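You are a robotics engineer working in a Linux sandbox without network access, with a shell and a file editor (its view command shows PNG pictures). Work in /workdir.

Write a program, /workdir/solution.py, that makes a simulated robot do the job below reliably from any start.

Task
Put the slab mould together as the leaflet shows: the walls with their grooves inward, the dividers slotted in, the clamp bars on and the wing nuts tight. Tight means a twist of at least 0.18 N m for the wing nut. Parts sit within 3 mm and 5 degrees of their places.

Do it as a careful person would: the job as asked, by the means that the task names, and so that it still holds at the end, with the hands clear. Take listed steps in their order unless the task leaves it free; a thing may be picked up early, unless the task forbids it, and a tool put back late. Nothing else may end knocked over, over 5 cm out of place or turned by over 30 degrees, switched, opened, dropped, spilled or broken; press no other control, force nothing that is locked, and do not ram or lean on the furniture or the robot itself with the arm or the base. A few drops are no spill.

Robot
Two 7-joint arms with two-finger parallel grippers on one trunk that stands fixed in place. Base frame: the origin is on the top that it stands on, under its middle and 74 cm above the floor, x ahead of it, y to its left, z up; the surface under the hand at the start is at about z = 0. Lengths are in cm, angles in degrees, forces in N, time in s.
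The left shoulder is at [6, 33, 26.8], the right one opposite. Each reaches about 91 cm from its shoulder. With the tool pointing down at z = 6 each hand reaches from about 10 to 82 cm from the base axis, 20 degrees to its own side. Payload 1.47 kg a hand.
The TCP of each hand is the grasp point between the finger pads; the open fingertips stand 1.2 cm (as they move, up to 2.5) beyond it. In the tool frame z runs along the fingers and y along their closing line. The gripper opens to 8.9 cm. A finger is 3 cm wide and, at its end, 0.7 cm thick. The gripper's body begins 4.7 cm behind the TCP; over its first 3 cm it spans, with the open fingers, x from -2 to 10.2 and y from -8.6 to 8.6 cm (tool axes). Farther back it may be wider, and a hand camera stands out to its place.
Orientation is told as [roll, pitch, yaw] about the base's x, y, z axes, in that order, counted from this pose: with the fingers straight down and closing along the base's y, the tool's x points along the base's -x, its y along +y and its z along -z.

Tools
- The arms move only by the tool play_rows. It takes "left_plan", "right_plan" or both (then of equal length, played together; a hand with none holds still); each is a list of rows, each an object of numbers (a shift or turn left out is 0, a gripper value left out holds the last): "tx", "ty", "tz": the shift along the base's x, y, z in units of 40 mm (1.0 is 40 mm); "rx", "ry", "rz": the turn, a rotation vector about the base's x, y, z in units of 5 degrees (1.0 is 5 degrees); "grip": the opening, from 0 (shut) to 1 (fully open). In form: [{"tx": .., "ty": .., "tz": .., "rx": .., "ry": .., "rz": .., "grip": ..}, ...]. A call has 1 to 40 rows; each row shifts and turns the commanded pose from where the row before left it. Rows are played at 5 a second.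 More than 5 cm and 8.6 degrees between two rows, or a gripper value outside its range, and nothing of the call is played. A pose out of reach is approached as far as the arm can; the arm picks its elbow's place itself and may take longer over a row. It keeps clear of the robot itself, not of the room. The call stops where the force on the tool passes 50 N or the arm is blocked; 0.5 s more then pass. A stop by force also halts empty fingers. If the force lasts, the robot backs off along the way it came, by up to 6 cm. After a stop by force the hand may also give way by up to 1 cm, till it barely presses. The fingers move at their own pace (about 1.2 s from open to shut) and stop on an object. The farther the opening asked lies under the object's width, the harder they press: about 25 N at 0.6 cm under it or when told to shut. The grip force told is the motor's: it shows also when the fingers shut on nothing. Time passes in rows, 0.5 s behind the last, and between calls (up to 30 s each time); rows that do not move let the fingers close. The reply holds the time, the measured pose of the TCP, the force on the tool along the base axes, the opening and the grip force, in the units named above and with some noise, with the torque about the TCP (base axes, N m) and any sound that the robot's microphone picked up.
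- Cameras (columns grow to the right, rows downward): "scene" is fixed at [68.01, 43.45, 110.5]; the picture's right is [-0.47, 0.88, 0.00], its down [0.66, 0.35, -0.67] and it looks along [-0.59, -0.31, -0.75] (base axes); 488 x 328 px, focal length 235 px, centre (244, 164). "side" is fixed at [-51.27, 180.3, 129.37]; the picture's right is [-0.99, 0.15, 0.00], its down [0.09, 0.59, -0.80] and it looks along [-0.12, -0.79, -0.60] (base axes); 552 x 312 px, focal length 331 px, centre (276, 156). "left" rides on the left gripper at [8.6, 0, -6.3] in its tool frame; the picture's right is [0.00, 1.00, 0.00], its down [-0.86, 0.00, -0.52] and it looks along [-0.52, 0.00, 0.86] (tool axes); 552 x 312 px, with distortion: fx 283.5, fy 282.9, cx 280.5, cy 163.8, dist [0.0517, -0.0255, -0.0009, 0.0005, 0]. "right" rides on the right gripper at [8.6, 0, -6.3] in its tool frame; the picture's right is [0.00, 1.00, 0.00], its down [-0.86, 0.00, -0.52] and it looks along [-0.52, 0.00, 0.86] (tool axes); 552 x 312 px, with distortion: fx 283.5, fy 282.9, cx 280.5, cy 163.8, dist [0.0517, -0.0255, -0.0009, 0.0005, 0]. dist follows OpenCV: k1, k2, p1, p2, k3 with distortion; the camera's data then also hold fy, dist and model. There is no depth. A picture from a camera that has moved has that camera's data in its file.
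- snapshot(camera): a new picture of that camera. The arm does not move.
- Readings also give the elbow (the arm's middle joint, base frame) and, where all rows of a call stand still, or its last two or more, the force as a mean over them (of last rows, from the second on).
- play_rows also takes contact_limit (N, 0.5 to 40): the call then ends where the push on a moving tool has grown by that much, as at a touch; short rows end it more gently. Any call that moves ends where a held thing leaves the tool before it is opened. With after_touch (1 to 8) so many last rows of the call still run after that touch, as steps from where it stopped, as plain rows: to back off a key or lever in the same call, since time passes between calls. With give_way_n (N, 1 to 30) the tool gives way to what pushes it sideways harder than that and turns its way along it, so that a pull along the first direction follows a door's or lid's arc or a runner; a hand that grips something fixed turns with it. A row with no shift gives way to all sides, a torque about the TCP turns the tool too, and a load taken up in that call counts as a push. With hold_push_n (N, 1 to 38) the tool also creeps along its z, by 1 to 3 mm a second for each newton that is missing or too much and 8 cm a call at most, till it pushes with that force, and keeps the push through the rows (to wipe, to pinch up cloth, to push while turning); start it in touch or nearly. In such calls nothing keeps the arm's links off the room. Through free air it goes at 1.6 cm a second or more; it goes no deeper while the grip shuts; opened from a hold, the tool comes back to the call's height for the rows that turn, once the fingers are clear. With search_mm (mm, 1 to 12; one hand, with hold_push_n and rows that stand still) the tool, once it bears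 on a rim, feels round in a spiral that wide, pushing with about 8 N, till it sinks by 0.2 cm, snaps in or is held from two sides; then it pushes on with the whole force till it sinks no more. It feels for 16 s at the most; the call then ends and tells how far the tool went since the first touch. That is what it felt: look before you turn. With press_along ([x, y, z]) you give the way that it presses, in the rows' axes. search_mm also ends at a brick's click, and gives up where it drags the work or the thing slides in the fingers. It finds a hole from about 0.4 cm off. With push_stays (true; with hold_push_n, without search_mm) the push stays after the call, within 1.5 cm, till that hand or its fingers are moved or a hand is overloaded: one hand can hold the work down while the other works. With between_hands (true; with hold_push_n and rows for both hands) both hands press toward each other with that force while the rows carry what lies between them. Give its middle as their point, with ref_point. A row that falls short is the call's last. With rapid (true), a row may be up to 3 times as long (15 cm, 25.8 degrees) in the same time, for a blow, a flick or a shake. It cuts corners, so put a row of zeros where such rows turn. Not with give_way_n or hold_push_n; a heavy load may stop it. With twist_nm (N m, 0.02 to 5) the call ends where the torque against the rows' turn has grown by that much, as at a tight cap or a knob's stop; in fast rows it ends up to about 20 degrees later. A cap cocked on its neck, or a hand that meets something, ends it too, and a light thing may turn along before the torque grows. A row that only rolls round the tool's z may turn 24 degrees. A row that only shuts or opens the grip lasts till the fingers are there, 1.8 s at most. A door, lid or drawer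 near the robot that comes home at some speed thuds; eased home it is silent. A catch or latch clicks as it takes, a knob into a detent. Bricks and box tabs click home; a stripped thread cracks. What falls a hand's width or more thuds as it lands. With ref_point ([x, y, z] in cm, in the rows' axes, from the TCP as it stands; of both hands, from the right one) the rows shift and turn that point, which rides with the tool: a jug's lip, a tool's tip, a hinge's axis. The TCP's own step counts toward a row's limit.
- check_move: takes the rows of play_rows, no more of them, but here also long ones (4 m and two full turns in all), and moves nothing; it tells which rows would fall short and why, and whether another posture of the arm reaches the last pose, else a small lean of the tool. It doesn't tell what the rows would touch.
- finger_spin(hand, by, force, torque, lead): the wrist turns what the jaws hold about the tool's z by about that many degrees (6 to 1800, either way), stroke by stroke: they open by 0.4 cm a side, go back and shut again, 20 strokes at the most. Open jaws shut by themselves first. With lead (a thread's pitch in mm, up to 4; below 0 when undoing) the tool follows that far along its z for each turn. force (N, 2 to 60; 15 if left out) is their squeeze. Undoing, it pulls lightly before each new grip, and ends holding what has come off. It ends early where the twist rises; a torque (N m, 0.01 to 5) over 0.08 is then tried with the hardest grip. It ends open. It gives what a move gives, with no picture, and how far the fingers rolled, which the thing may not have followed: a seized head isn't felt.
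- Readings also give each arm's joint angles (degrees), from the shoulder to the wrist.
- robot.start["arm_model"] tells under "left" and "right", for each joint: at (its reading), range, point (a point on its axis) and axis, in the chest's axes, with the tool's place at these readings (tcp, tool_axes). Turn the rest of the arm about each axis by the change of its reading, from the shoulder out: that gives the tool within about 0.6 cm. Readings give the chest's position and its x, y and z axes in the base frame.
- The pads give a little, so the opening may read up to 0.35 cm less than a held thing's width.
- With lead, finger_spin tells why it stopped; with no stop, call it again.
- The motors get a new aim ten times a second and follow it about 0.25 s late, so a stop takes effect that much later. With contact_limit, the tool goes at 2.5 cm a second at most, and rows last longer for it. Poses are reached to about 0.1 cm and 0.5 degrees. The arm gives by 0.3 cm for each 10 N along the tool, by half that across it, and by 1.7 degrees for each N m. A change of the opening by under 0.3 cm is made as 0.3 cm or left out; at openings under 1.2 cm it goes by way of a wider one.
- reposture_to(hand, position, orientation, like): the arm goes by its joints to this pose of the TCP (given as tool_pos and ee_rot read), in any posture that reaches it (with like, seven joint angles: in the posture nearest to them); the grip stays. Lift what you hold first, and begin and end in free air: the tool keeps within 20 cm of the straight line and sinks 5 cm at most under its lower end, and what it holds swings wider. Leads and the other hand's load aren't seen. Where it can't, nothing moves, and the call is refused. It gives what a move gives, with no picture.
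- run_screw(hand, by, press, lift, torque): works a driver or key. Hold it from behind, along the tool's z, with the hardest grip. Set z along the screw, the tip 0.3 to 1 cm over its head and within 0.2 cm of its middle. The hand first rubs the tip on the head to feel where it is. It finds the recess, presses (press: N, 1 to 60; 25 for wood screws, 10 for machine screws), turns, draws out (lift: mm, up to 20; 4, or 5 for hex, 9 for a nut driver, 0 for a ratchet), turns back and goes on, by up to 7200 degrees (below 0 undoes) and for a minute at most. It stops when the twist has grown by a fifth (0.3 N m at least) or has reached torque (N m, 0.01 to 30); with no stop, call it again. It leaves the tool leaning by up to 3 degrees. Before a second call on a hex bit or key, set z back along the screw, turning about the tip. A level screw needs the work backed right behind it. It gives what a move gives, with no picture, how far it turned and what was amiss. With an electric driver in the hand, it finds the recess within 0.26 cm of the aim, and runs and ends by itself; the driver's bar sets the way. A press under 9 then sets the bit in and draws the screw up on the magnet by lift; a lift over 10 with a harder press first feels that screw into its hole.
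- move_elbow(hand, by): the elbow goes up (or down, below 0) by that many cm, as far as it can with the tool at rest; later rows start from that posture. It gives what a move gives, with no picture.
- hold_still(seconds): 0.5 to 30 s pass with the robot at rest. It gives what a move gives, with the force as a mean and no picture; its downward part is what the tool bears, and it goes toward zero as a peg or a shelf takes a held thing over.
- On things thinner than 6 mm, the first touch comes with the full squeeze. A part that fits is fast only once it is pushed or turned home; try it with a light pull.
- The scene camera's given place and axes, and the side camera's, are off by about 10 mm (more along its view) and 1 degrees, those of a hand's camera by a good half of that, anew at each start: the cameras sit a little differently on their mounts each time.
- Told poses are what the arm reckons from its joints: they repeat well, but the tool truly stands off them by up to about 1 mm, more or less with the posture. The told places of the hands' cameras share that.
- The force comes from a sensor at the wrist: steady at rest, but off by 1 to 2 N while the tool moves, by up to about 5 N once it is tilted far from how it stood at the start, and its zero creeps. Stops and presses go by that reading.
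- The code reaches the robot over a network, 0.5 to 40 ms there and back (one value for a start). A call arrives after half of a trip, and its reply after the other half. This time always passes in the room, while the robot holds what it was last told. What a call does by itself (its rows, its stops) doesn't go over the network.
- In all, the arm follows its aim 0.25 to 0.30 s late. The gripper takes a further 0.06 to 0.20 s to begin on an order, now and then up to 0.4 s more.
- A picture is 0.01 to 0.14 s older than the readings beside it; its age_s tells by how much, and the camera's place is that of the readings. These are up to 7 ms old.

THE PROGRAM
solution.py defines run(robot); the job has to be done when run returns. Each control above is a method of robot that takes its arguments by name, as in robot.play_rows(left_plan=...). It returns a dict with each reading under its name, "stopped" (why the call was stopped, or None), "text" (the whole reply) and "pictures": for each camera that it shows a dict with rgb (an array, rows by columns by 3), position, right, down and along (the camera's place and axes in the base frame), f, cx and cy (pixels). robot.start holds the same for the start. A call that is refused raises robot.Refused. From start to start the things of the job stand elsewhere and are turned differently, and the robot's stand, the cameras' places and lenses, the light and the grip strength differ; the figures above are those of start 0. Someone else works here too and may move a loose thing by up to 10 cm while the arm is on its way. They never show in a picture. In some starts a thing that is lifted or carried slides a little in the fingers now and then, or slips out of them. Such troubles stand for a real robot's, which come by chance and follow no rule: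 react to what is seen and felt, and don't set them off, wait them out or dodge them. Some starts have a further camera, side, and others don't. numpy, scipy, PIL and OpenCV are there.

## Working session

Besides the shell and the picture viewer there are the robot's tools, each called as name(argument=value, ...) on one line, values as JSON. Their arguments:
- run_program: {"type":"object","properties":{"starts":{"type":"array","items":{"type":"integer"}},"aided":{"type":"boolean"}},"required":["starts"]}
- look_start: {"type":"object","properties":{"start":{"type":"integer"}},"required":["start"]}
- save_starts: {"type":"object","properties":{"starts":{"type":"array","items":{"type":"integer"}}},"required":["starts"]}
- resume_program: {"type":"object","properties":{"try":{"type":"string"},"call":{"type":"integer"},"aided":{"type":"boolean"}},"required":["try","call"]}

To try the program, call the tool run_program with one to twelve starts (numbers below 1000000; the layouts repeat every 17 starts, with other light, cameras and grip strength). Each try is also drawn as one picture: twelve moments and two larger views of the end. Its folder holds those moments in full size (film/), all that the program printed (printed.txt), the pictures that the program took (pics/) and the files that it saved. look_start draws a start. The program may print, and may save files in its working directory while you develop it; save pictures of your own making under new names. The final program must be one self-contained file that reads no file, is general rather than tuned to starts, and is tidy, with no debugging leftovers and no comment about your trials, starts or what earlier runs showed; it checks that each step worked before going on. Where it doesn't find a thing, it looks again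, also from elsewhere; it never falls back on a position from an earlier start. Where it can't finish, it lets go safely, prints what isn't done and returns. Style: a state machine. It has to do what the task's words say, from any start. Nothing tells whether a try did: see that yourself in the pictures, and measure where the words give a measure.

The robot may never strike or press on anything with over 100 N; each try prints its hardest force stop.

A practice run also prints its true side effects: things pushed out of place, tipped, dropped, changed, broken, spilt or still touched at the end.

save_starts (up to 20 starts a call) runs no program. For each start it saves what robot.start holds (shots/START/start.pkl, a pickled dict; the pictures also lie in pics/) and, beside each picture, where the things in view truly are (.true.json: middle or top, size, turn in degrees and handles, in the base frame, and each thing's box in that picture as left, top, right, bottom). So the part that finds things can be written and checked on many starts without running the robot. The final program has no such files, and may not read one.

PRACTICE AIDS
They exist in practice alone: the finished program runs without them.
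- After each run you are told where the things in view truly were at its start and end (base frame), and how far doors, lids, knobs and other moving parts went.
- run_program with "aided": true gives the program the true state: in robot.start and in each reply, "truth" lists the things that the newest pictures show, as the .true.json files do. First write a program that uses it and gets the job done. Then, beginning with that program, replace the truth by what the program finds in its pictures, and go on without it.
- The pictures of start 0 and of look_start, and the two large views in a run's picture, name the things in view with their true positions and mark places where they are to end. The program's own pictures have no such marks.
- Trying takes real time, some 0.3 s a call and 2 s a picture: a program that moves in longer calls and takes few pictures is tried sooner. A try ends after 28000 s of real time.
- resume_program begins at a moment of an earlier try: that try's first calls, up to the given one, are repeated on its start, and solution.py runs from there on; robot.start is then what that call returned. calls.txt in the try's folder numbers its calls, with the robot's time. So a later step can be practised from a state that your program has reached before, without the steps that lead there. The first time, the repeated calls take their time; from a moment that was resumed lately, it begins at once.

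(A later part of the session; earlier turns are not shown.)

```bash
cd /workdir && cat src/ga_grips.py
```

```text
# ---------------------------------------------------------------- grips

class Grip:
    """A way to hold a part: the tool's pose in the part's frame, the width held and the opening before.

    A low grip needs the fingertips just above what the part lies on.
    """

    def __init__(self, pose, width, opening, cost, low=False, symmetry=Pose()):
        self.pose, self.width, self.opening, self.cost, self.low = pose, width, opening, cost, low
        self.symmetry = symmetry

    def mirrored(self, symmetry):
        return Grip(symmetry @ self.pose, self.width, self.opening, self.cost, self.low, symmetry)

    def fits(self, width):
        return max(self.width - 0.4, 0.15) < width < self.width + 0.35

    def leaves_room_for(self, other):
        """Whether a second hand can hold the part at the same time, and come and go."""
        if self.pose.R[:, 2] @ other.pose.R[:, 2] < -0.75:
            return False
        ours, theirs = (joined(gripper_boxes(grip.opening).placed(grip.pose.backed(back)) for back in (0, 4))
                        for grip in (self, other))
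        return ours.distance(theirs) > 0.45


def side_grips(kind, quarters, offsets, leans):
    """Grips from the long sides of a part, off its middle toward the camera, with the tool's pitch and roll."""
    grips = []
    for quarter, yaw, offset, (pitch, roll) in itertools.product(quarters, (0, 180), offsets, leans):
        width, height = (kind.height, kind.width) if quarter % 180 else (kind.width, kind.height)
        opening, R = width + (1.0 if roll else 1.5), tool_axes(yaw, pitch, roll)
        lowest = min(0.2, height / 4) + 1.5 * abs(R[2, 0]) + (opening / 2 + 0.7) * abs(R[2, 1])
        if lowest < 0.85 * height:
            tip = (max(height - 2.7, lowest) - height / 2) * Z - offset * direction(yaw)
            pose = Pose(kind.middle, spin(quarter * X)) @ Pose(tip, R).backed(finger_reach(width))
            cost = abs(pitch) / 8 + (pitch < 0) + abs(roll) / 3 + abs(offset - offsets[0]) / 3
            grips.append(Grip(pose, width, opening, cost, low=height < 1 or roll != 0))
    return grips


def nut_grips(nut, twists):
    """Grips from above on a nut as it lies; without a twist the fingers close on the ends of its wings."""
    corners, hub, grips = nut.pose(NUT_PIECES.reshape(-1, 3)), nut.pose(0.7 * Z), []
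    for twist, offset, pitch in itertools.product(twists, (-0.9, -0.5, 0, 0.5, 0.9), (0, 12, -12, 22, -22)):
        yaw = nut.pose.yaw + 90 + twist
        across, R = (corners - hub) @ direction(yaw + 90), tool_axes(yaw, pitch)
        width, shift = np.ptp(across), offset * direction(yaw) + (across.max() + across.min()) / 2 * direction(yaw + 90)
        tip = Pose(hub + shift, R).at_height(corners[:, 2].min() + 0.12 + 1.5 * abs(R[2, 0]))
        bite = min(-tip.local(hub)[2], 1.5 - abs(tip.local(hub)[0]))
        if bite > 0.3:
            cost = abs(pitch) / 6 + abs(offset) / 2 + 6 * max(0, 0.55 - bite) + abs(wrap(twist, 180)) / 45
            grips.append(Grip(nut.pose.inv() @ tip.backed(finger_reach(width)), width, width + 1.0, cost, low=True))
    return grips


SEATING_GRIPS = {kind: side_grips(kind, [0], offsets, [(pitch, 0) for pitch in (0, 12, -12, 24)]) for kind, offsets in (
    (LONG_WALL, (1.6, 4.0)), (SHORT_WALL, (1.5, 4.0)), (TWO_SLOT, (1.5, 4.0)), (ONE_SLOT, (2.4, 4.5)), (BAR, (4.6, 7.0)))}
SEATING_GRIPS[NUT] = [Grip(Pose(1.3 * Z, TOOL_DOWN).backed(finger_reach(NUT.width)), NUT.width, 1.5, 0.0)]


def passing_grips(kind, leans):
    """Grips from all sides and all along a part, for a hand that only passes it on."""
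    far = kind.length / 2 - 2.2
    return side_grips(kind, range(0, 360, 90), (3.5, far, 0, -3.5, -far), leans)


# ---------------------------------------------------------------- planning

class Hold:
    """One hand's share in moving a part. The hand that seats it has a place, and the turn that the part gets there."""

    def __init__(self, arm, grip, cost, place=None, turn=0):
        self.arm, self.grip, self.cost, self.place, self.turn = arm, grip, cost, place, turn

    def mirrored(self, symmetry):
        return Hold(self.arm, self.grip.mirrored(symmetry), self.cost, self.place, self.turn)


class Plan:
    """How a part gets to its place, or else to a better spot: the holds, and its poses where two hands meet."""

    def __init__(self, thing, holds, meetings=(), spot=None):
        self.thing, self.holds, self.meetings, self.spot = thing, list(holds), list(meetings), spot


def cheapest_first(holds):
    return sorted((hold for hold in holds if hold.cost < math.inf), key=lambda hold: hold.cost)


class Planner:
    """Chooses hands and grips."""

    def __init__(self, room):
        self.room = room
        self.failed_picks = []

    def pick_cost(self, arm, grip, thing):
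        pose = thing.pose @ grip.pose
        if pose.R[2, 2] > -0.5:
            return math.inf
        failures = sum(np.linalg.norm(pose.p - other.p) < 1.2 and (pose.R * other.R).sum() > 2.9 for other in self.failed_picks)
        return grip.cost + 3 * failures + 6 * (1 + pose.R[2, 2]) + self.room.effort(arm, pose, grip.opening, thing)

    def picks(self, thing, grips):
        return cheapest_first(Hold(arm, grip, self.pick_cost(arm, grip, thing)) for arm in self.room.arms for grip in grips)

    def puts(self, places, thing=None):
        """All the holds with which a part can be seated in one of the places."""
        @functools.cache
        def effort(arm, grip, place, turn):
            opening = STROKE_OPENING if place.kind is NUT else grip.opening
            return self.room.effort(arm, self.room.mould.target(place, turn) @ grip.pose, opening, thing)

        return cheapest_first(
            Hold(arm, grip, grip.cost + max(effort(arm, grip, place, (turn + more) % 360) for more in place.sweep), place, turn)
            for arm in self.room.arms for place in places for grip in SEATING_GRIPS[place.kind] for turn in place.turns)

    def plan(self, places, things):
        """The simplest plan that brings one of the things to one of the places, or None."""
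        puts = self.puts(places)
        direct = []
        for thing in things:
            thing.relabel()
            for pick in self.picks(thing, SEATING_GRIPS[thing.kind]):
                direct += [(pick.cost + put.cost - pick.grip.cost, Plan(thing, [put])) for put in puts
                           if put.arm is pick.arm and put.grip is pick.grip]
        if direct:
            return min(direct, key=lambda each: each[0])[1]
        ways = (self.pass_nut, self.set_aside) if places[0].kind is NUT else (self.pass_once, self.pass_twice)
        return next(filter(None, (way(thing, puts) for way in ways for thing in things)), None)

    def relay(self, thing, chains, tries=12):
        """A plan for the cheapest chain of holds whose hands can meet."""
        chains = (chain for chain in sorted(chains, key=lambda chain: sum(hold.cost for hold in chain))
                  if all(giver.grip.leaves_room_for(taker.grip) for giver, taker in zip(chain, chain[1:])))
        meeting = functools.cache(lambda giver, taker: self.meeting(thing, giver, taker))
        for chain in itertools.islice(chains, tries):
            if all(meeting(*pair) for pair in zip(chain, chain[1:])):
                return Plan(thing, chain, [meeting(*pair) for pair in zip(chain, chain[1:])])
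        return None

    @staticmethod
    def takers(puts):
        """For each hand and grip its best put, on every side of the part that is alike."""
        best = {(put.arm, put.grip): put for put in puts[::-1]}
        return [put.mirrored(symmetry) for put in best.values() for symmetry in put.place.kind.symmetries]

    def any_picks(self, thing):
        leans = [(0, 0), (24, 0), (-24, 0), (0, 12), (0, -12), (0, 18), (0, -18)]
        return self.picks(thing, passing_grips(thing.kind, leans))[:16]

    def pass_once(self, thing, puts, picks=None):
        pairs = itertools.product(self.any_picks(thing) if picks is None else picks, self.takers(puts))
        return self.relay(thing, [(pick, put) for pick, put in pairs if pick.arm is not put.arm])

    def pass_twice(self, thing, puts):
        between = [Hold(arm, grip, grip.cost) for arm in self.room.arms for grip in passing_grips(thing.kind, [(0, 0)])]
        chains = []
        for pick in self.any_picks(thing)[:6]:
            seconds = [hold for hold in between if hold.arm is not pick.arm and pick.grip.leaves_room_for(hold.grip)]
            chains += [(pick, second, put) for second in seconds for put in self.takers(puts)
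                       if put.arm is pick.arm and put.grip.cost < 2]
        return self.relay(thing, chains, 24)

    def pass_nut(self, nut, puts):
        return self.pass_once(nut, puts, self.picks(nut, nut_grips(nut, (0, 180))))

    def set_aside(self, nut, puts):
        """A plan that lays a nut where a hand can take it that needn't also screw it on."""
        givers = {self.room.other(put.arm) for put in puts}
        for pick in self.picks(nut, nut_grips(nut, range(0, 360, 30)))[:6]:
            options = []
            for spot, turn in itertools.product(self.room.free_spots, range(0, 360, 30)):
                laid = Thing(NUT, nut.pose.turned(turn * Z, nut.middle).moved(spot + 0.6 * Z - nut.middle))
                cost = self.room.effort(pick.arm, laid.pose @ pick.grip.pose, pick.grip.opening + 2, nut)
                if cost < math.inf:
                    grips = [grip for grip in nut_grips(laid, (0, 180)) if grip.cost < 0.25]
                    cost += min((self.pick_cost(arm, grip, laid) for arm in givers for grip in grips), default=math.inf)
                    options.append((cost + np.linalg.norm(spot - nut.middle) / 30, laid.pose))
            cost, spot = min(options, key=lambda each: each[0], default=(math.inf, None))
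            if cost < math.inf:
                return Plan(nut, [pick], spot=spot)
        return None

    def meeting(self, thing, giver, taker):
        """A pose of a part in which both hands can hold it, low and not over the mould; None if there is none."""
        wrists = [hold.grip.pose(-20 * Z) for hold in (giver, taker)]
        up = -unit(giver.grip.pose.R[:, 2] + taker.grip.pose.R[:, 2])
        side = unit(np.cross(up, wrists[0] - wrists[1]))
        upright = Pose((giver.grip.pose.p + taker.grip.pose.p) / 2, np.c_[np.cross(side, up), side, up]).inv()
        facing = heading(giver.arm.chain.shoulder - taker.arm.chain.shoulder)
        mould = self.room.mould.base.pose.p

        def awkwardness(option):
            x, y, z, swing = option
            over_mould = max(0, 21 - math.hypot(x - mould[0], y - mould[1]))
            return z / 8 + abs(swing) / 60 + over_mould / 4 + np.linalg.norm((x, y) - thing.middle[:2]) / 40

        @functools.cache
        def clear(arm):
            return self.room.obstacles(arm, [thing], other_arm=False)

        options = itertools.product((24, 32, 40), range(-28, 29, 8), (11, 17, 25), (0, 25, -25, 50, -50, 80, -80))
        for x, y, z, swing in sorted(options, key=awkwardness):
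            pose = flat(x, y, z, facing + swing) @ upright
            if thing.kind.boxes.placed(pose).distance(clear(giver.arm)) < 3:
                continue
            bodies = []
            for hold in (giver, taker):
                tool, hand = pose @ hold.grip.pose, gripper_boxes(hold.grip.opening)
                if any(self.room.gap(hold.arm, via, hand, clear(hold.arm), 17) < 2.5 for via in (tool, tool.backed(7))):
                    break
                bodies.append((hold.arm.chain.links(hold.arm.chain.solve(tool)), hand.placed(tool)))
            else:
                (links, hand), (other_links, other_hand) = bodies
                if min(links.distance(other_links + other_hand), hand.distance(other_links)) > 2:
                    return pose
        return None
```

```bash
cd /workdir && sed -n 1,290p src/h_job.py
```

```text
# ---------------------------------------------------------------- the job

OUTLOOKS = ((28, 20, 42), (44, 14, 42), (14, 52, 42))
PECKS = [(0, 0, 0), (0, 0.06, 0), (0, -0.06, 0), (0.07, 0, 0), (-0.07, 0, 0), (0, 0, 0.4), (0, 0, -0.4),
         (0.06, 0.1, 0), (-0.06, -0.1, 0), (-0.12, 0.05, 0), (0.12, -0.05, 0)]
NUT_PECKS = [np.zeros(3)] + [radius * direction(angle) for radius, step in ((0.13, 60), (0.26, 30))
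                             for angle in range(90, 450, step)]
NUDGES = [(0, 0), (0.09, 0), (-0.09, 0), (0.17, 0), (-0.17, 0), (0, 0.09), (0, -0.09)]
REACHES = [(0, 0), (0, 0.2), (0, -0.2), (0, 0.4), (0, -0.4), (0.4, 0), (-0.4, 0)]
TIGHT = 0.36  # N m, with a margin for the noise of the reading and for settling
STROKE_END = 195
SLACK = 90  # degrees by which a wing nut first stays short of the bar
SETBACKS_PER_PART, SETBACKS_IN_ALL = 8, 30


class Job:
    """The state machine. Each state is a method that returns the next state, or None at the end."""

    def __init__(self, robot):
        link = Link(robot)
        self.arms = [Arm(link, hand) for hand in HANDS]
        self.room = Room(self.arms)
        self.planner = Planner(self.room)
        self.views, self.bench = [], None
        self.plan = self.goal = self.sought = self.stray = None
        self.setbacks = self.all_setbacks = 0

    @property
    def mould(self):
        return self.room.mould

    @property
    def hold(self):
        return self.plan.holds[0]

    def nearest_first(self, point):
        return sorted(self.arms, key=lambda arm: np.linalg.norm((point - arm.chain.shoulder)[:2]))

    # ------------------------------------------------------------ finding everything

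    def look_around(self):
        """Each hand turns on the spot, high up, to find the base and the leaflet."""
        for arm in self.arms:
            arm.line(arm.pose.at_height(max(38, arm.pose.p[2])))
            spot = arm.pose.p
            if self.setbacks:
                spot = OUTLOOKS[self.setbacks % len(OUTLOOKS)] * np.array([1, np.sign(arm.chain.shoulder[1]), 1])
                self.room.park(self.room.other(arm))
            azimuth = heading(spot - arm.chain.shoulder)
            rolls = np.linspace(30, 330, 5)[::1 if (arm.pose.yaw + 180 - azimuth) % 360 < 180 else -1]
            arm.reposture(Pose(spot, tool_axes(azimuth + rolls[0])))
            for roll in rolls:
                arm.line(Pose(spot, tool_axes(azimuth + roll)))
                self.views.append(self.room.view(arm))
            arm.straighten()
        base = find_base(self.views)
        if base is None:
            raise Trouble("the base was not found")
        for arm in self.arms:
            white_balance(self.views, base, arm.eye)
        leaflet = find_leaflet(self.views, base)
        if leaflet is None:
            raise Trouble("the leaflet was not found")
        self.room.mould, self.room.fixtures = Mould(base), leaflet_boxes(leaflet)
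        self.bench = Pose(base.p, leaflet.R)
        return self.calibrate

    def calibrate(self):
        """Views of the base from all round give its place, and how the cameras sit on the hands."""
        base = self.mould.base
        middle = base.pose(FLOOR_TOP * Z)
        for arm in self.nearest_first(middle)[::-1]:
            poses = self.room.viewpoints(arm, middle, 30, 5)
            poses += self.room.viewpoints(arm, middle, 25, 2, slants=(0, 15, 45))[::-1]
            self.views += self.room.views_from(arm, poses)
        eyes, trials = [arm.eye for arm in self.arms], []
        for quarter in (0, 90):
            for eye in eyes:
                eye.error = np.zeros(6)
            group = Group([Thing(BASE, base.pose.turned(quarter * Z))], (1, 1, 0.05, 0, 0, 4))
            fit(self.views, [group], eyes=eyes, reaches=(12, 9) + COARSE)
            trials.append((group.quality, group.things[0].pose, [eye.error for eye in eyes]))
        quality, base.pose, errors = max(trials, key=lambda trial: trial[0])
        log('  calibrate', [t[0] for t in trials], base.pose.p, base.pose.yaw, errors)
        if quality < 0.6:
            raise Trouble("the base's outline does not fit the pictures")
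        for eye, error in zip(eyes, errors):
            eye.error = error
            white_balance(self.views, base.pose, eye)
        return self.survey

    def look_over(self, spots, distance, count):
        """Views of spots on the bench, each by the nearer arm that can see it."""
        plans = {arm: [] for arm in self.arms}
        for spot in spots:
            wanted = count
            for arm in self.nearest_first(spot):
                poses = self.room.viewpoints(arm, spot, distance, wanted) if wanted else []
                plans[arm] += poses
                wanted -= len(poses)
        return [view for arm, poses in plans.items() for view in self.room.views_from(arm, poses)]

    def survey(self):
        """Finds the parts in their holders and the wing nuts on the bench."""
        room, base = self.room, self.mould.base
        self.views += self.look_over(self.bench([(x, 3, 3) for x in (-36, -22, 22, 36)]), 30, 2)
        for kinds, count in (([LONG_WALL], 2), ([SHORT_WALL], 2), ([ONE_SLOT, TWO_SLOT], 3), ([BAR], 2)):
            frame = self.bench.at_height(base.pose.p[2] + HOLDER_TOP)
            room.loose += find_standing(self.views, kinds, frame, (56, 28), room.things, count)
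        groups = [Group([base], (1, 1, 0.1, 0, 0, 4))] + [Group([thing], LOOSE) for thing in room.loose]
        fit(self.views, groups, eyes=[arm.eye for arm in self.arms], reaches=(5,) + FINE)
        self.mould.level = base.pose.p[2]
        for kinds, width, rim in (((LONG_WALL, SHORT_WALL), 20.0, 2.5), ((ONE_SLOT, TWO_SLOT), 21.5, 1.75)):
            parts = [thing for thing in room.loose if thing.kind in kinds]
            if parts:
                boxes, free_spots = holder_boxes(parts, self.bench, width, rim)
                room.fixtures += boxes
                room.free_spots += free_spots
        room.loose += find_nuts(self.views, self.bench, (65, 50), (0.9,), room.things)
        log('  eyes', [a.eye.error for a in self.arms], [round(g.quality, 2) for g in groups], 'base', base.pose.p, base.pose.yaw)
        log(*['  found %s %s %.1f\n' % (t.kind.name, t.middle, t.pose.yaw) for t in room.loose])
        self.setbacks = 0
        return self.choose

    def find(self, views, kind, point, radius):
        """Adds a part that the views show near a point to those known; tells whether there was one."""
        if kind is NUT:
            found = find_nuts(views, flat(*point[:2]), (radius, radius), (0.9, 3.0, 8.5), self.room.things)
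        else:
            found = list(filter(None, [find_stray(views, kind, point, radius, self.room.things)]))
        log('  find', kind.name, point, [(t.middle, t.pose.R[2]) for t in found])
        self.room.loose += found
        self.stray = min(found, key=lambda thing: np.linalg.norm(thing.middle - point), default=None)
        return bool(found)

    def search_near(self):
        """Looks from all sides where a part was last known to be, and then round that spot."""
        kind, spot = self.sought[0], np.r_[self.sought[1][:2], 2.0]
        views = self.look_over([spot], 28, 4)
        if not self.find(views, kind, spot, 15):
            views += self.look_over([spot + 17 * direction(angle) for angle in range(0, 360, 90)], 30, 2)
            self.find(views, kind, spot, 30)
        return self.choose

    def search_wide(self):
        """Looks over the whole bench, spot by spot, for a part of the kind that is wanted next."""
        kind = self.mould.open_places()[0].kind
        spots = self.bench([(x, y, 2) for x in (0, -28, 28, -52, 52) for y in (4, -20)])
        for spot in spots:
            if self.find(self.look_over([spot], 32, 3), kind, spot, 20):
                return self.choose
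        print(f"No {kind.name} was found.")
        return self.give_up

    # ------------------------------------------------------------ fetching a part

    def choose(self):
        """Chooses the next part, its place, the hands and the grips; a part that had strayed goes first."""
        places = self.mould.open_places()
        if not places:
            return self.tighten if self.mould.untried else self.finish
        things = [thing for thing in self.room.loose if thing.kind is places[0].kind]
        if not things:
            return self.search_wide
        for place, thing in itertools.product(places, things):
            if self.mould.contains(place, thing):
                return self.adopt(place, thing)
        self.plan = self.planner.plan(places, [self.stray]) if self.stray in things else None
        self.plan = self.plan or self.planner.plan(places, things)
        if not self.plan:
            self.room.loose.remove(things[0])
            raise Missing(f"no way was found to fetch a {things[0].kind.name}", things[0].kind, things[0].middle)
        log('  plan', self.plan.thing.kind.name, self.plan.thing.middle, [(h.arm.hand, h.grip.pose.p, h.grip.pose.R[:, 2], round(h.cost, 1), h.place and h.place.pose.p, h.turn) for h in self.plan.holds], [m.p for m in self.plan.meetings], self.plan.spot and self.plan.spot.p)
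        return self.hover

    def adopt(self, place, thing):
        """Goes on with a part that has slipped into its place."""
        if thing.kind is not NUT:
            self.room.loose.remove(thing)
            place.thing = Thing(place.kind, self.mould.target(place))
            return self.choose
        thing.pose = flat(*self.mould.target(place).p[:2], self.mould.base.pose.p[2] + THREAD_TOP, thing.pose.yaw)
        self.reach_nut(place, thing)
        self.room.loose.remove(thing)
        thing.pose = self.target.at_height(self.target.p[2] + self.nut_gap() - 0.1).turned(-self.swept(thing.pose.yaw) * Z)
        self.hold.arm.set_opening(STROKE_OPENING)
        return self.run_down

    def hover(self):
        """Looks at the part from just above; if it has moved, the plan is made anew."""
        thing, arm, grip = self.plan.thing, self.hold.arm, self.hold.grip
        pose, stance = thing.pose, thing.stance
        self.room.park(self.room.other(arm))
        arm.set_opening(grip.opening)
        self.room.go(arm, (pose @ grip.pose).backed(7))
        arm.straighten()
        if not relocate(thing, self.room.view(arm), self.room.things):
            self.room.loose.remove(thing)
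            raise Missing(f"the {thing.kind.name} is not where it was", thing.kind, thing.middle)
        self.goal = thing.stance @ stance.inv() @ pose @ grip.pose
        shift, turn = pose.gap(thing.pose)
        log('  relocated', thing.middle, shift, turn)
        return self.choose if np.linalg.norm(shift) > 1 or np.linalg.norm(turn) > 15 else self.pick_up

    def pick_up(self):
        """Feels down to the part, shuts the fingers on it and lifts it."""
        thing, arm, grip = self.plan.thing, self.hold.arm, self.hold.grip
        along = self.goal.R[:, 2]
        arm.line(self.goal.backed(3.5))
        touched = arm.feel(self.goal.p + 0.3 * grip.low * along - arm.pose.p, step=0.3)
        log('  down', touched, arm.pose.gap(self.goal))
        if touched and (self.goal.p - arm.pose.p) @ along > 0.5:
            arm.release(grip.opening)
            raise Trouble(f"the fingers met something at the {thing.kind.name}")
        if touched:
            arm.play([row(-(0.12 + finger_reach(grip.width) - finger_reach(grip.opening)) * along), row()])
        width = arm.shut()
        log('  gripped', width, grip.width, arm.pose.gap(self.goal))
        if not (grip.fits(width) or self.plan.spot and width > 0.2):
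            arm.release(grip.opening)
            raise Trouble(f"the fingers missed the {thing.kind.name}")
        self.room.loose.remove(thing)
        arm.take(thing)
        if arm.feel(2 * Z, limit=10, step=0.4):
            arm.release(grip.opening)
            raise Missing(f"the {thing.kind.name} did not come free", thing.kind, thing.middle)
        arm.line(self.room.within_reach(arm, arm.pose.raised(5)))
        return self.carry

    def carry(self):
        if len(self.plan.holds) > 1:
            return self.hand_over
        return self.lay_down if self.plan.spot else self.line_up

    def hand_over(self):
        """The other hand takes the part in free air."""
        giving, taking = self.plan.holds[:2]
        giver, taker = giving.arm, taking.arm
        self.room.park(taker)
        self.room.go(giver, self.plan.meetings[0] @ giver.held.pose.inv())
        giver.straighten()
        taker.set_opening(taking.grip.opening)
        self.room.go(taker, (giver.load.pose @ taking.grip.pose).backed(7))
        load = giver.load
        refit(load, [self.room.view(giver), self.room.view(taker)], (0.3, 0.15, 0.3, 2, 5, 2), giver.pose.backed(-2))
        giver.held.pose = giver.pose.inv() @ load.pose
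        if not self.reach_for(giver, taker, taking.grip):
            raise Trouble(f"the {taker.hand} hand could not take the {load.kind.name}")
        taker.take(Thing(load.kind, giver.load.pose @ taking.grip.symmetry))
        taking.grip = taking.grip.mirrored(taking.grip.symmetry)
        del self.plan.holds[0], self.plan.meetings[0]
        giver.release(giving.grip.opening)
        self.room.park(giver)
        return self.carry

    @staticmethod
    def reach_for(giver, taker, grip):
        """Feels in with open fingers, a little to one side after each bump; tells whether they got the part."""
        for aside in REACHES:
            giver.check_hold()
            goal = giver.load.pose @ grip.pose @ Pose(np.r_[aside, 0])
            taker.line(goal.backed(3.5))
            taker.feel(goal.p - taker.pose.p, limit=2.5, step=0.25)
            log('  reach', aside, taker.pose.gap(goal))
            if np.linalg.norm(goal.p - taker.pose.p) < 0.3 and grip.fits(taker.shut()):
                log('  taken', taker.opening, taker.wrench())
                return True
            taker.release(grip.opening)
        return False

    def lay_down(self):
        """Lays the part on a free spot, to be fetched from there."""
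        arm, kind = self.hold.arm, self.plan.thing.kind
        self.room.go(arm, (self.plan.spot @ arm.held.pose.inv()).raised(2.5))
        if not arm.feel(-4 * Z, limit=2.0):
            raise Trouble(f"the {kind.name} found nothing to lie on")
        self.sought = kind, arm.load.middle
        arm.release(arm.opening + 2)
        return self.search_near

    # ------------------------------------------------------------ putting it in its place

    @property
    def target(self):
        return self.mould.target(self.hold.place, self.hold.turn)

    @property
    def foot(self):
```

```bash
cd /workdir && sed -n 290,560p src/h_job.py; cat src/fa_mould.py
```

```text
    def foot(self):
        """Height of the held part's foot over the base's."""
        return self.hold.arm.load.pose.p[2] - self.mould.base.pose.p[2]

    def aim(self, height, aside=(0, 0, 0)):
        """The tool's pose that holds the part over its place, with its foot at a height; aside is x, y and yaw."""
        part = self.target.at_height(self.mould.base.pose.p[2] + height) @ flat(aside[0], aside[1], 0, aside[2])
        return part @ self.hold.arm.held.pose.inv()

    def measure(self, doubt):
        """One view shows both the held part and the mould."""
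        arm = self.hold.arm
        view, load = self.room.view(arm), arm.load
        if load.kind is not NUT:
            refit(load, [view], (doubt, 0.1, 0, 0, 0, 0.3), Pose(arm.pose.p, load.pose.R))
            arm.held.pose = arm.pose.inv() @ load.pose
        self.mould.measure([view], self.room.things + [load], doubt)

    def line_up(self):
        """Brings the part over its place; a touch on the rest beside it levels the part and tells its height."""
        arm, place = self.hold.arm, self.hold.place
        self.room.park(self.room.other(arm))
        self.room.go(arm, self.aim(STUD_TOP + 2.5))
        arm.straighten()
        self.measure(1.0)
        aside = self.mould.base.pose.R @ (place.rest - place.pose.p) * [1, 1, 0]
        arm.follow([self.aim(height).moved(aside) for height in (STUD_TOP + 2.5, place.rest[2] + 1.5)])
        touched = arm.feel(-2.5 * Z, limit=3 if place.kind is NUT else 7, step=0.12)
        log('  rest', touched, round(self.foot - place.rest[2], 3), arm.wrench())
        if touched:
            load = arm.load.pose
            level = load.turned(math.degrees(load.R[2, 0]) * load.R[:, 1], arm.pose(1.5 * Z))
            arm.held.pose = arm.pose.inv() @ level.at_height(self.mould.base.pose.p[2] + place.rest[2])
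        arm.line(arm.pose.raised(place.entry + 0.6 - self.foot))
        if not touched:
            raise Trouble(f"the {place.kind.name} did not meet the mould")
        for _ in range(2):
            arm.settle(self.aim(place.entry + 0.5))
            self.measure(0.15)
            log('  line up', arm.pose.gap(self.aim(place.entry + 0.5)))
        return self.seat

    def seat(self):
        """Lowers the part very gently, a little to one side each time that it stands on a rim."""
        arm, place = self.hold.arm, self.hold.place
        pecks, limit = (NUT_PECKS, 2.0) if place.kind is NUT else (PECKS, 1.0)
        for aside in pecks:
            arm.settle(self.aim(place.entry + 0.3, aside))
            log('   peck', aside, self.target.local(arm.load.pose.p), round(wrap(arm.load.pose.yaw - self.target.yaw), 2))
            arm.feel((place.entry - 0.45 - self.foot) * Z, limit=limit, step=0.06)
            log('     at', round(self.foot - place.entry, 2), self.target.local(arm.load.pose.p))
            if self.foot < place.entry - 0.3 and self.press_home():
                self.plan.thing.pose = self.target.at_height(self.mould.base.pose.p[2] + place.home)
                return self.run_down if place.kind is NUT else self.let_go
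            arm.play(rows_between(arm.pose, arm.pose.raised(place.entry + 0.3 - self.foot), 0.5))
        raise Trouble(f"the {place.kind.name} did not go in")

    def press_home(self):
        """Slides the part down in its guides, with a nudge where it catches; tells whether it is seated."""
        arm, place = self.hold.arm, self.hold.place
        axes, last = self.target.R[:, :2], np.zeros(2)
        for nudge in np.array(NUDGES):
            if nudge.any():
                arm.play([row(0.25 * Z), row(axes @ (nudge - last))])
                last = nudge
            arm.feel((place.home - 0.3 - self.foot) * Z, limit=4.5)
            log('   pressed', nudge, round(self.foot - place.home, 2), [w @ self.target.R for w in arm.wrench()])
            if self.foot < place.home + 0.15:
                return True
        return False

    def let_go(self):
        """Lets go, presses the part's far end down, and checks from above that the part is in its place."""
        arm, place, grip = self.hold.arm, self.hold.place, self.hold.grip
        thing = Thing(place.kind, self.target)
        arm.set_opening(grip.opening)
        arm.line(arm.pose.raised(5))
        far = -np.sign(grip.pose.p[0]) * place.kind.length
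        if abs(self.press(thing, far * np.array([0.3, 0.15, 0]), 12)) > 0.3:
            raise Missing(f"the {place.kind.name} is not down in its place", place.kind, thing.middle)
        place.thing = thing
        arm.line((thing.pose @ grip.pose).backed(7))
        arm.set_opening(FULL_OPEN)
        astray = self.mould.measure([self.room.view(arm)], self.room.things)
        log(*['     %s %s %.2f\n' % (p.kind.name, (self.mould.base.pose.inv() @ p.thing.pose).p - p.pose.p, wrap((self.mould.base.pose.inv() @ p.thing.pose).yaw - p.pose.yaw, 180)) for p in self.mould.places if p.thing])
        if thing in astray:
            place.thing = None
            raise Missing(f"the {place.kind.name} does not sit in its place", place.kind, thing.middle)
        self.setbacks = 0
        return self.choose

    def press(self, thing, spots, force):
        """Presses on a part with shut fingers, at the first spot in reach; returns by how much it stands too high."""
        arm, start = self.hold.arm, self.hold.arm.pose
        tips = [Pose(thing.pose((spot, 0, thing.kind.height)), start.R) for spot in spots]
        tools = [tip.backed(finger_reach(0)).raised(1.5 * abs(start.R[2, 0])) for tip in tips]
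        hand, obstacles = gripper_boxes(0), self.room.obstacles(arm)
        tool = next((tool for tool in tools if self.room.gap(arm, tool.raised(1), hand, obstacles, 4) > 0.5), tools[-1])
        arm.shut()
        arm.follow([tool.at_height(start.p[2]), tool.raised(1.6)])
        arm.feel(-2.4 * Z, limit=force, step=0.2)
        excess = arm.pose.p[2] - tool.p[2]
        log('  press', thing.kind.name, thing.pose.local(tool.p), round(excess, 3), arm.read('contact_force'))
        arm.line(tool.at_height(start.p[2]))
        return excess

    # ------------------------------------------------------------ the wing nuts

    def reach_nut(self, place, nut):
        """Brings open fingers down round a wing nut that is on its stud."""
        puts = self.planner.puts([place], nut)
        if not puts:
            raise Trouble("no hand can turn the wing nut")
        self.plan = Plan(nut, puts[:1])
        arm = self.hold.arm
        self.room.park(self.room.other(arm))
        arm.set_opening(STROKE_OPENING)
        self.room.go(arm, self.stroke_pose.raised(4))
        arm.straighten()
        self.mould.measure([self.room.view(arm)], self.room.things)
        arm.line(self.stroke_pose.raised(1.5))
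        if arm.feel(self.stroke_pose.p - arm.pose.p, step=0.3):
            raise Trouble("the fingers met something at the wing nut")

    def swept(self, yaw):
        """How many degrees into a stroke a wing nut's yaw lies."""
        return wrap(self.target.yaw - yaw - 100) + 100

    @property
    def stroke_pose(self):
        """The tool's pose on the wing nut, as early in a stroke as its wings allow."""
        nut = self.plan.thing.pose
        angle = wrap(self.swept(nut.yaw) - 80, 180) + 80
        return self.target.at_height(nut.p[2] + 0.1).turned(-angle * Z) @ self.hold.grip.pose

    def regrip(self):
        """Opens the fingers, rolls back and takes the wings anew."""
        arm, start = self.hold.arm, self.stroke_pose
        arm.held = None
        back = self.swept(arm.pose.yaw + 180) - self.swept(start.yaw + 180)
        arm.play([row(opening=STROKE_OPENING)] + roll_rows(back, 22.5))
        arm.play(rows_between(arm.pose, start) + [row(opening=0)])
        log('  regrip', round(self.swept(start.yaw + 180)), arm.opening, arm.pose.gap(start), arm.read('contact_force'), arm.link.reading['clock'])
        if not self.hold.grip.fits(arm.opening):
            arm.release(STROKE_OPENING)
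            self.hold.place.thing = None
            raise Missing("the fingers missed the wing nut on its stud", NUT, start.p)

    def turn_nut(self, angle, step, **limit):
        """Screws the wing nut on by an angle, or to the end of the stroke; tells whether it was stopped early."""
        arm, nut = self.hold.arm, self.plan.thing
        if arm.held or arm.opening > 1 or self.swept(arm.pose.yaw + 180) > STROKE_END - 15:
            self.regrip()
        before = self.swept(arm.pose.yaw + 180)
        stopped = arm.play(roll_rows(-min(angle, STROKE_END - before), step), **limit)
        turned = self.swept(arm.pose.yaw + 180) - before
        nut.pose = flat(*self.target.p[:2], nut.pose.p[2] - THREAD_PITCH * turned / 360, arm.pose.yaw + 180)
        log('   turned', round(turned, 1), bool(stopped), 'deg %.0f' % ((self.target.p[2] - nut.pose.p[2]) * 3600), arm.read('contact_force'), arm.read('wrist_torque'), arm.opening, said(arm.link.reading['text']))
        return stopped is not None

    def nut_gap(self):
        """How far the wing nut is over the bar, as a touch on its wings tells."""
        arm = self.hold.arm
        arm.set_opening(STROKE_OPENING)
        arm.line(arm.pose.raised(3))
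        return self.press(Thing(NUT, self.target), [0], 3)

    def run_down(self):
        """Spins the wing nut down to just over the bar, for one tight nut alone would tip the bar up."""
        nut, place = self.plan.thing, self.hold.place
        for _ in range(16):
            left = (nut.pose.p[2] - self.target.p[2]) / THREAD_PITCH * 360 - SLACK
            if left < 10 or self.turn_nut(left, 22.5, twist_nm=0.2):
                break
        if abs(self.nut_gap()) > 0.3:
            raise Missing("the wing nut has not gone down its stud", NUT, nut.middle)
        place.thing, self.setbacks = nut, 0
        return self.choose

    def tighten(self):
        """Turns the next wing nut till it meets the bar, then step by step till it bears the twist of a tight one."""
        place = self.mould.untried[0]
        self.reach_nut(place, place.thing)
        arm = self.hold.arm
        idle = arm.twist(2)
        for _ in range(6):
            if self.turn_nut(180, 5, twist_nm=0.15):
                break
        for _ in range(40):
            self.turn_nut(4, 2)
            twist = arm.read("wrist_torque")[2] - idle
            twist = arm.twist(6) - idle if twist > TIGHT - 0.12 else twist
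            log('    twist', round(twist, 3), round(idle, 3))
            if twist > TIGHT:
                arm.release(STROKE_OPENING)
                del self.mould.untried[0]
                self.setbacks = 0
                return self.choose
        arm.release(STROKE_OPENING)
        raise Trouble("the wing nut does not get tight")

    # ------------------------------------------------------------ setbacks and the end

    def setback(self, state, trouble):
        """The state to go on with after a trouble."""
        print(f"Setback: {trouble}.")
        self.setbacks += 1
        self.all_setbacks += 1
        if state in (self.give_up, self.finish):
            return None
        if self.setbacks > SETBACKS_PER_PART or self.all_setbacks > SETBACKS_IN_ALL:
            return self.give_up
        if state in (self.look_around, self.calibrate):
            return self.look_around
        if isinstance(trouble, Missing):
            self.sought = trouble.kind, trouble.point
            return self.search_near
        if state in (self.hover, self.pick_up):
            self.planner.failed_picks.append(self.plan.thing.pose @ self.hold.grip.pose)
        return self.regroup

    def regroup(self):
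        """Lifts the hands clear, and takes the job up again."""
        for arm in self.arms:
            self.room.back_out(arm)
        return self.carry if any(arm.held for arm in self.arms) else self.choose

    def give_up(self):
        """Lays down what a hand still holds."""
        for arm in self.arms:
            if arm.held:
                with contextlib.suppress(Trouble):
                    self.room.go(arm, (self.plan.thing.pose @ arm.held.pose.inv()).raised(3))
                arm.feel(-arm.pose.p[2] * Z, step=0.3)
                arm.release(arm.opening + 1.5)
        return self.finish

    def finish(self):
        """Takes the hands away, and tells what isn't done."""
        places = self.mould.places if self.mould else [place for step in leaflet_steps() for place in step]
        left = [place.kind.name for place in places if not place.thing]
        left += ["tightening the wing nuts"] if not self.mould or self.mould.untried else []
        print("Not done: " + ", ".join(left) + "." if left else "The mould is put together.")
        for arm in self.arms:
            with contextlib.suppress(Trouble):
                self.room.park(arm)
        return None


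def run(robot):
    job = Job(robot)
    state = job.look_around
    while state:
        try:
            state = state()
        except Trouble as trouble:
            state = job.setback(state, trouble)


# ---------------------------------------------------------------- the mould

STROKE_OPENING = 4.4


class Place:
    """Where a part belongs on the base.

    From the entry height down to its home, it has only a fine play. Just beside the entry it finds a level rest.
    """

    def __init__(self, kind, pose, entry):
        self.kind, self.pose, self.entry = kind, pose, entry
        self.home = THREAD_TOP if kind is NUT else pose.p[2]
        self.rest = pose(-3 * np.sign(pose.p[1]) * Y) if kind is NUT else pose.at_height(entry)(-0.7 * Y)
        self.turns = range(0, 360, 30) if kind is NUT else (0,) if kind.grooves else (0, 180)
        self.sweep = range(0, -211, -30) if kind is NUT else (0,)
        self.thing = None


def leaflet_steps():
    """The places of the parts, step by step as the leaflet shows them."""
    return [[Place(LONG_WALL, flat(0, 8.8 * side, PLATE_TOP, 90 + 90 * side), PLATE_TOP + 0.8) for side in (1, -1)],
            [Place(SHORT_WALL, flat(9.0 * side, 0, PLATE_TOP, 90 * side), RIM) for side in (1, -1)],
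            [Place(TWO_SLOT, flat(0, 0, FLOOR_TOP), RIM)],
            [Place(ONE_SLOT, flat(CELL * side, 0, FLOOR_TOP, 90), RIM) for side in (1, -1)],
            [Place(BAR, flat(9.0 * side, 0, RIM, 90), STUD_TOP) for side in (1, -1)],
            [Place(NUT, flat(x, y, RIM + BAR.height), STUD_TOP) for x, y in STUDS]]


class Mould:
    """The base and the parts that have been put on it. Each wing nut is tried for tightness twice, crosswise."""

    def __init__(self, pose):
        self.base = Thing(BASE, pose)
        self.level = 0.0
        self.steps = leaflet_steps()
        self.untried = [self.steps[-1][corner] for corner in (0, 3, 1, 2)] * 2

    @property
    def places(self):
        return [place for step in self.steps for place in step]

    @property
    def things(self):
        return [self.base] + [place.thing for place in self.places if place.thing]

    def open_places(self):
        """The empty places of the first step that isn't done."""
        return next(filter(None, ([place for place in step if not place.thing] for step in self.steps)), [])

    def target(self, place, turn=0):
        """The pose for a part, lined up with the grooves that take its ends."""
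        pose = self.base.pose @ place.pose.turned(turn * Z)
        grooves = [thing.pose(groove) for thing in self.things for groove in thing.kind.grooves]
        ends = pose(np.outer((-0.5, 0.5), place.kind.length * X))
        near = [groove for end in ends for groove in grooves if np.linalg.norm((groove - end)[:2]) < 0.5]
        if len(near) != 2:
            return pose
        return flat(*np.mean(near, 0)[:2], pose.p[2], heading(near[1] - near[0]))

    def measure(self, views, scenery, doubt=1.0):
        """Fits the mould to new views, as a whole and then part by part; returns the parts that don't show."""
        things = [Thing(thing.kind, thing.pose.raised(self.level - self.base.pose.p[2])) for thing in self.things]
        scenery = [thing for thing in scenery if thing not in self.things]
        whole = Group(things, (doubt, doubt, 0.08, 0.07, 0.07, 3 * doubt))
        fit(views, [whole], scenery)
        log('  mould q %.2f n %d' % (whole.quality, whole.seen.sum()), whole.total, whole.spread)
        if whole.quality < 0.5:
            raise Trouble("the mould is not where it was")
        singles = [Group([thing], (0.05, 0.05, 0, 0, 0, 0.2)) for thing in things if thing.kind.outlines]
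        fit(views, singles, scenery, reaches=(2, 1.5))
        log('   singles', [(g.things[0].kind.name[:5], round(g.quality, 2), int(g.seen.sum()), g.total[[0, 1, 5]].round(3).tolist()) for g in singles])
        for known, thing in zip(self.things, things):
            height = known.pose.p[2] - self.base.pose.p[2] + things[0].pose.p[2]
            thing.pose = flat(*thing.pose.p[:2], height, thing.pose.yaw)
        for known, thing in zip(self.things, things):
            known.pose = thing.pose
        return [self.things[things.index(group.things[0])] for group in singles
                if group.seen.sum() > 40 and group.quality < 0.4]

    def contains(self, place, thing):
        """Whether a part sits in a place; a wing nut need only be on its stud."""
        target = self.target(place)
        if thing.kind is NUT:
            return thing.pose.R[2, 2] > 0.9 and np.all(np.abs(thing.pose.p - target.p) < (0.35, 0.35, 1.0))
        gaps = [(thing.pose @ symmetry).gap(target) for symmetry in thing.kind.symmetries]
        return any(np.linalg.norm(shift) < 0.25 and np.linalg.norm(turn) < 3 for shift, turn in gaps)
```

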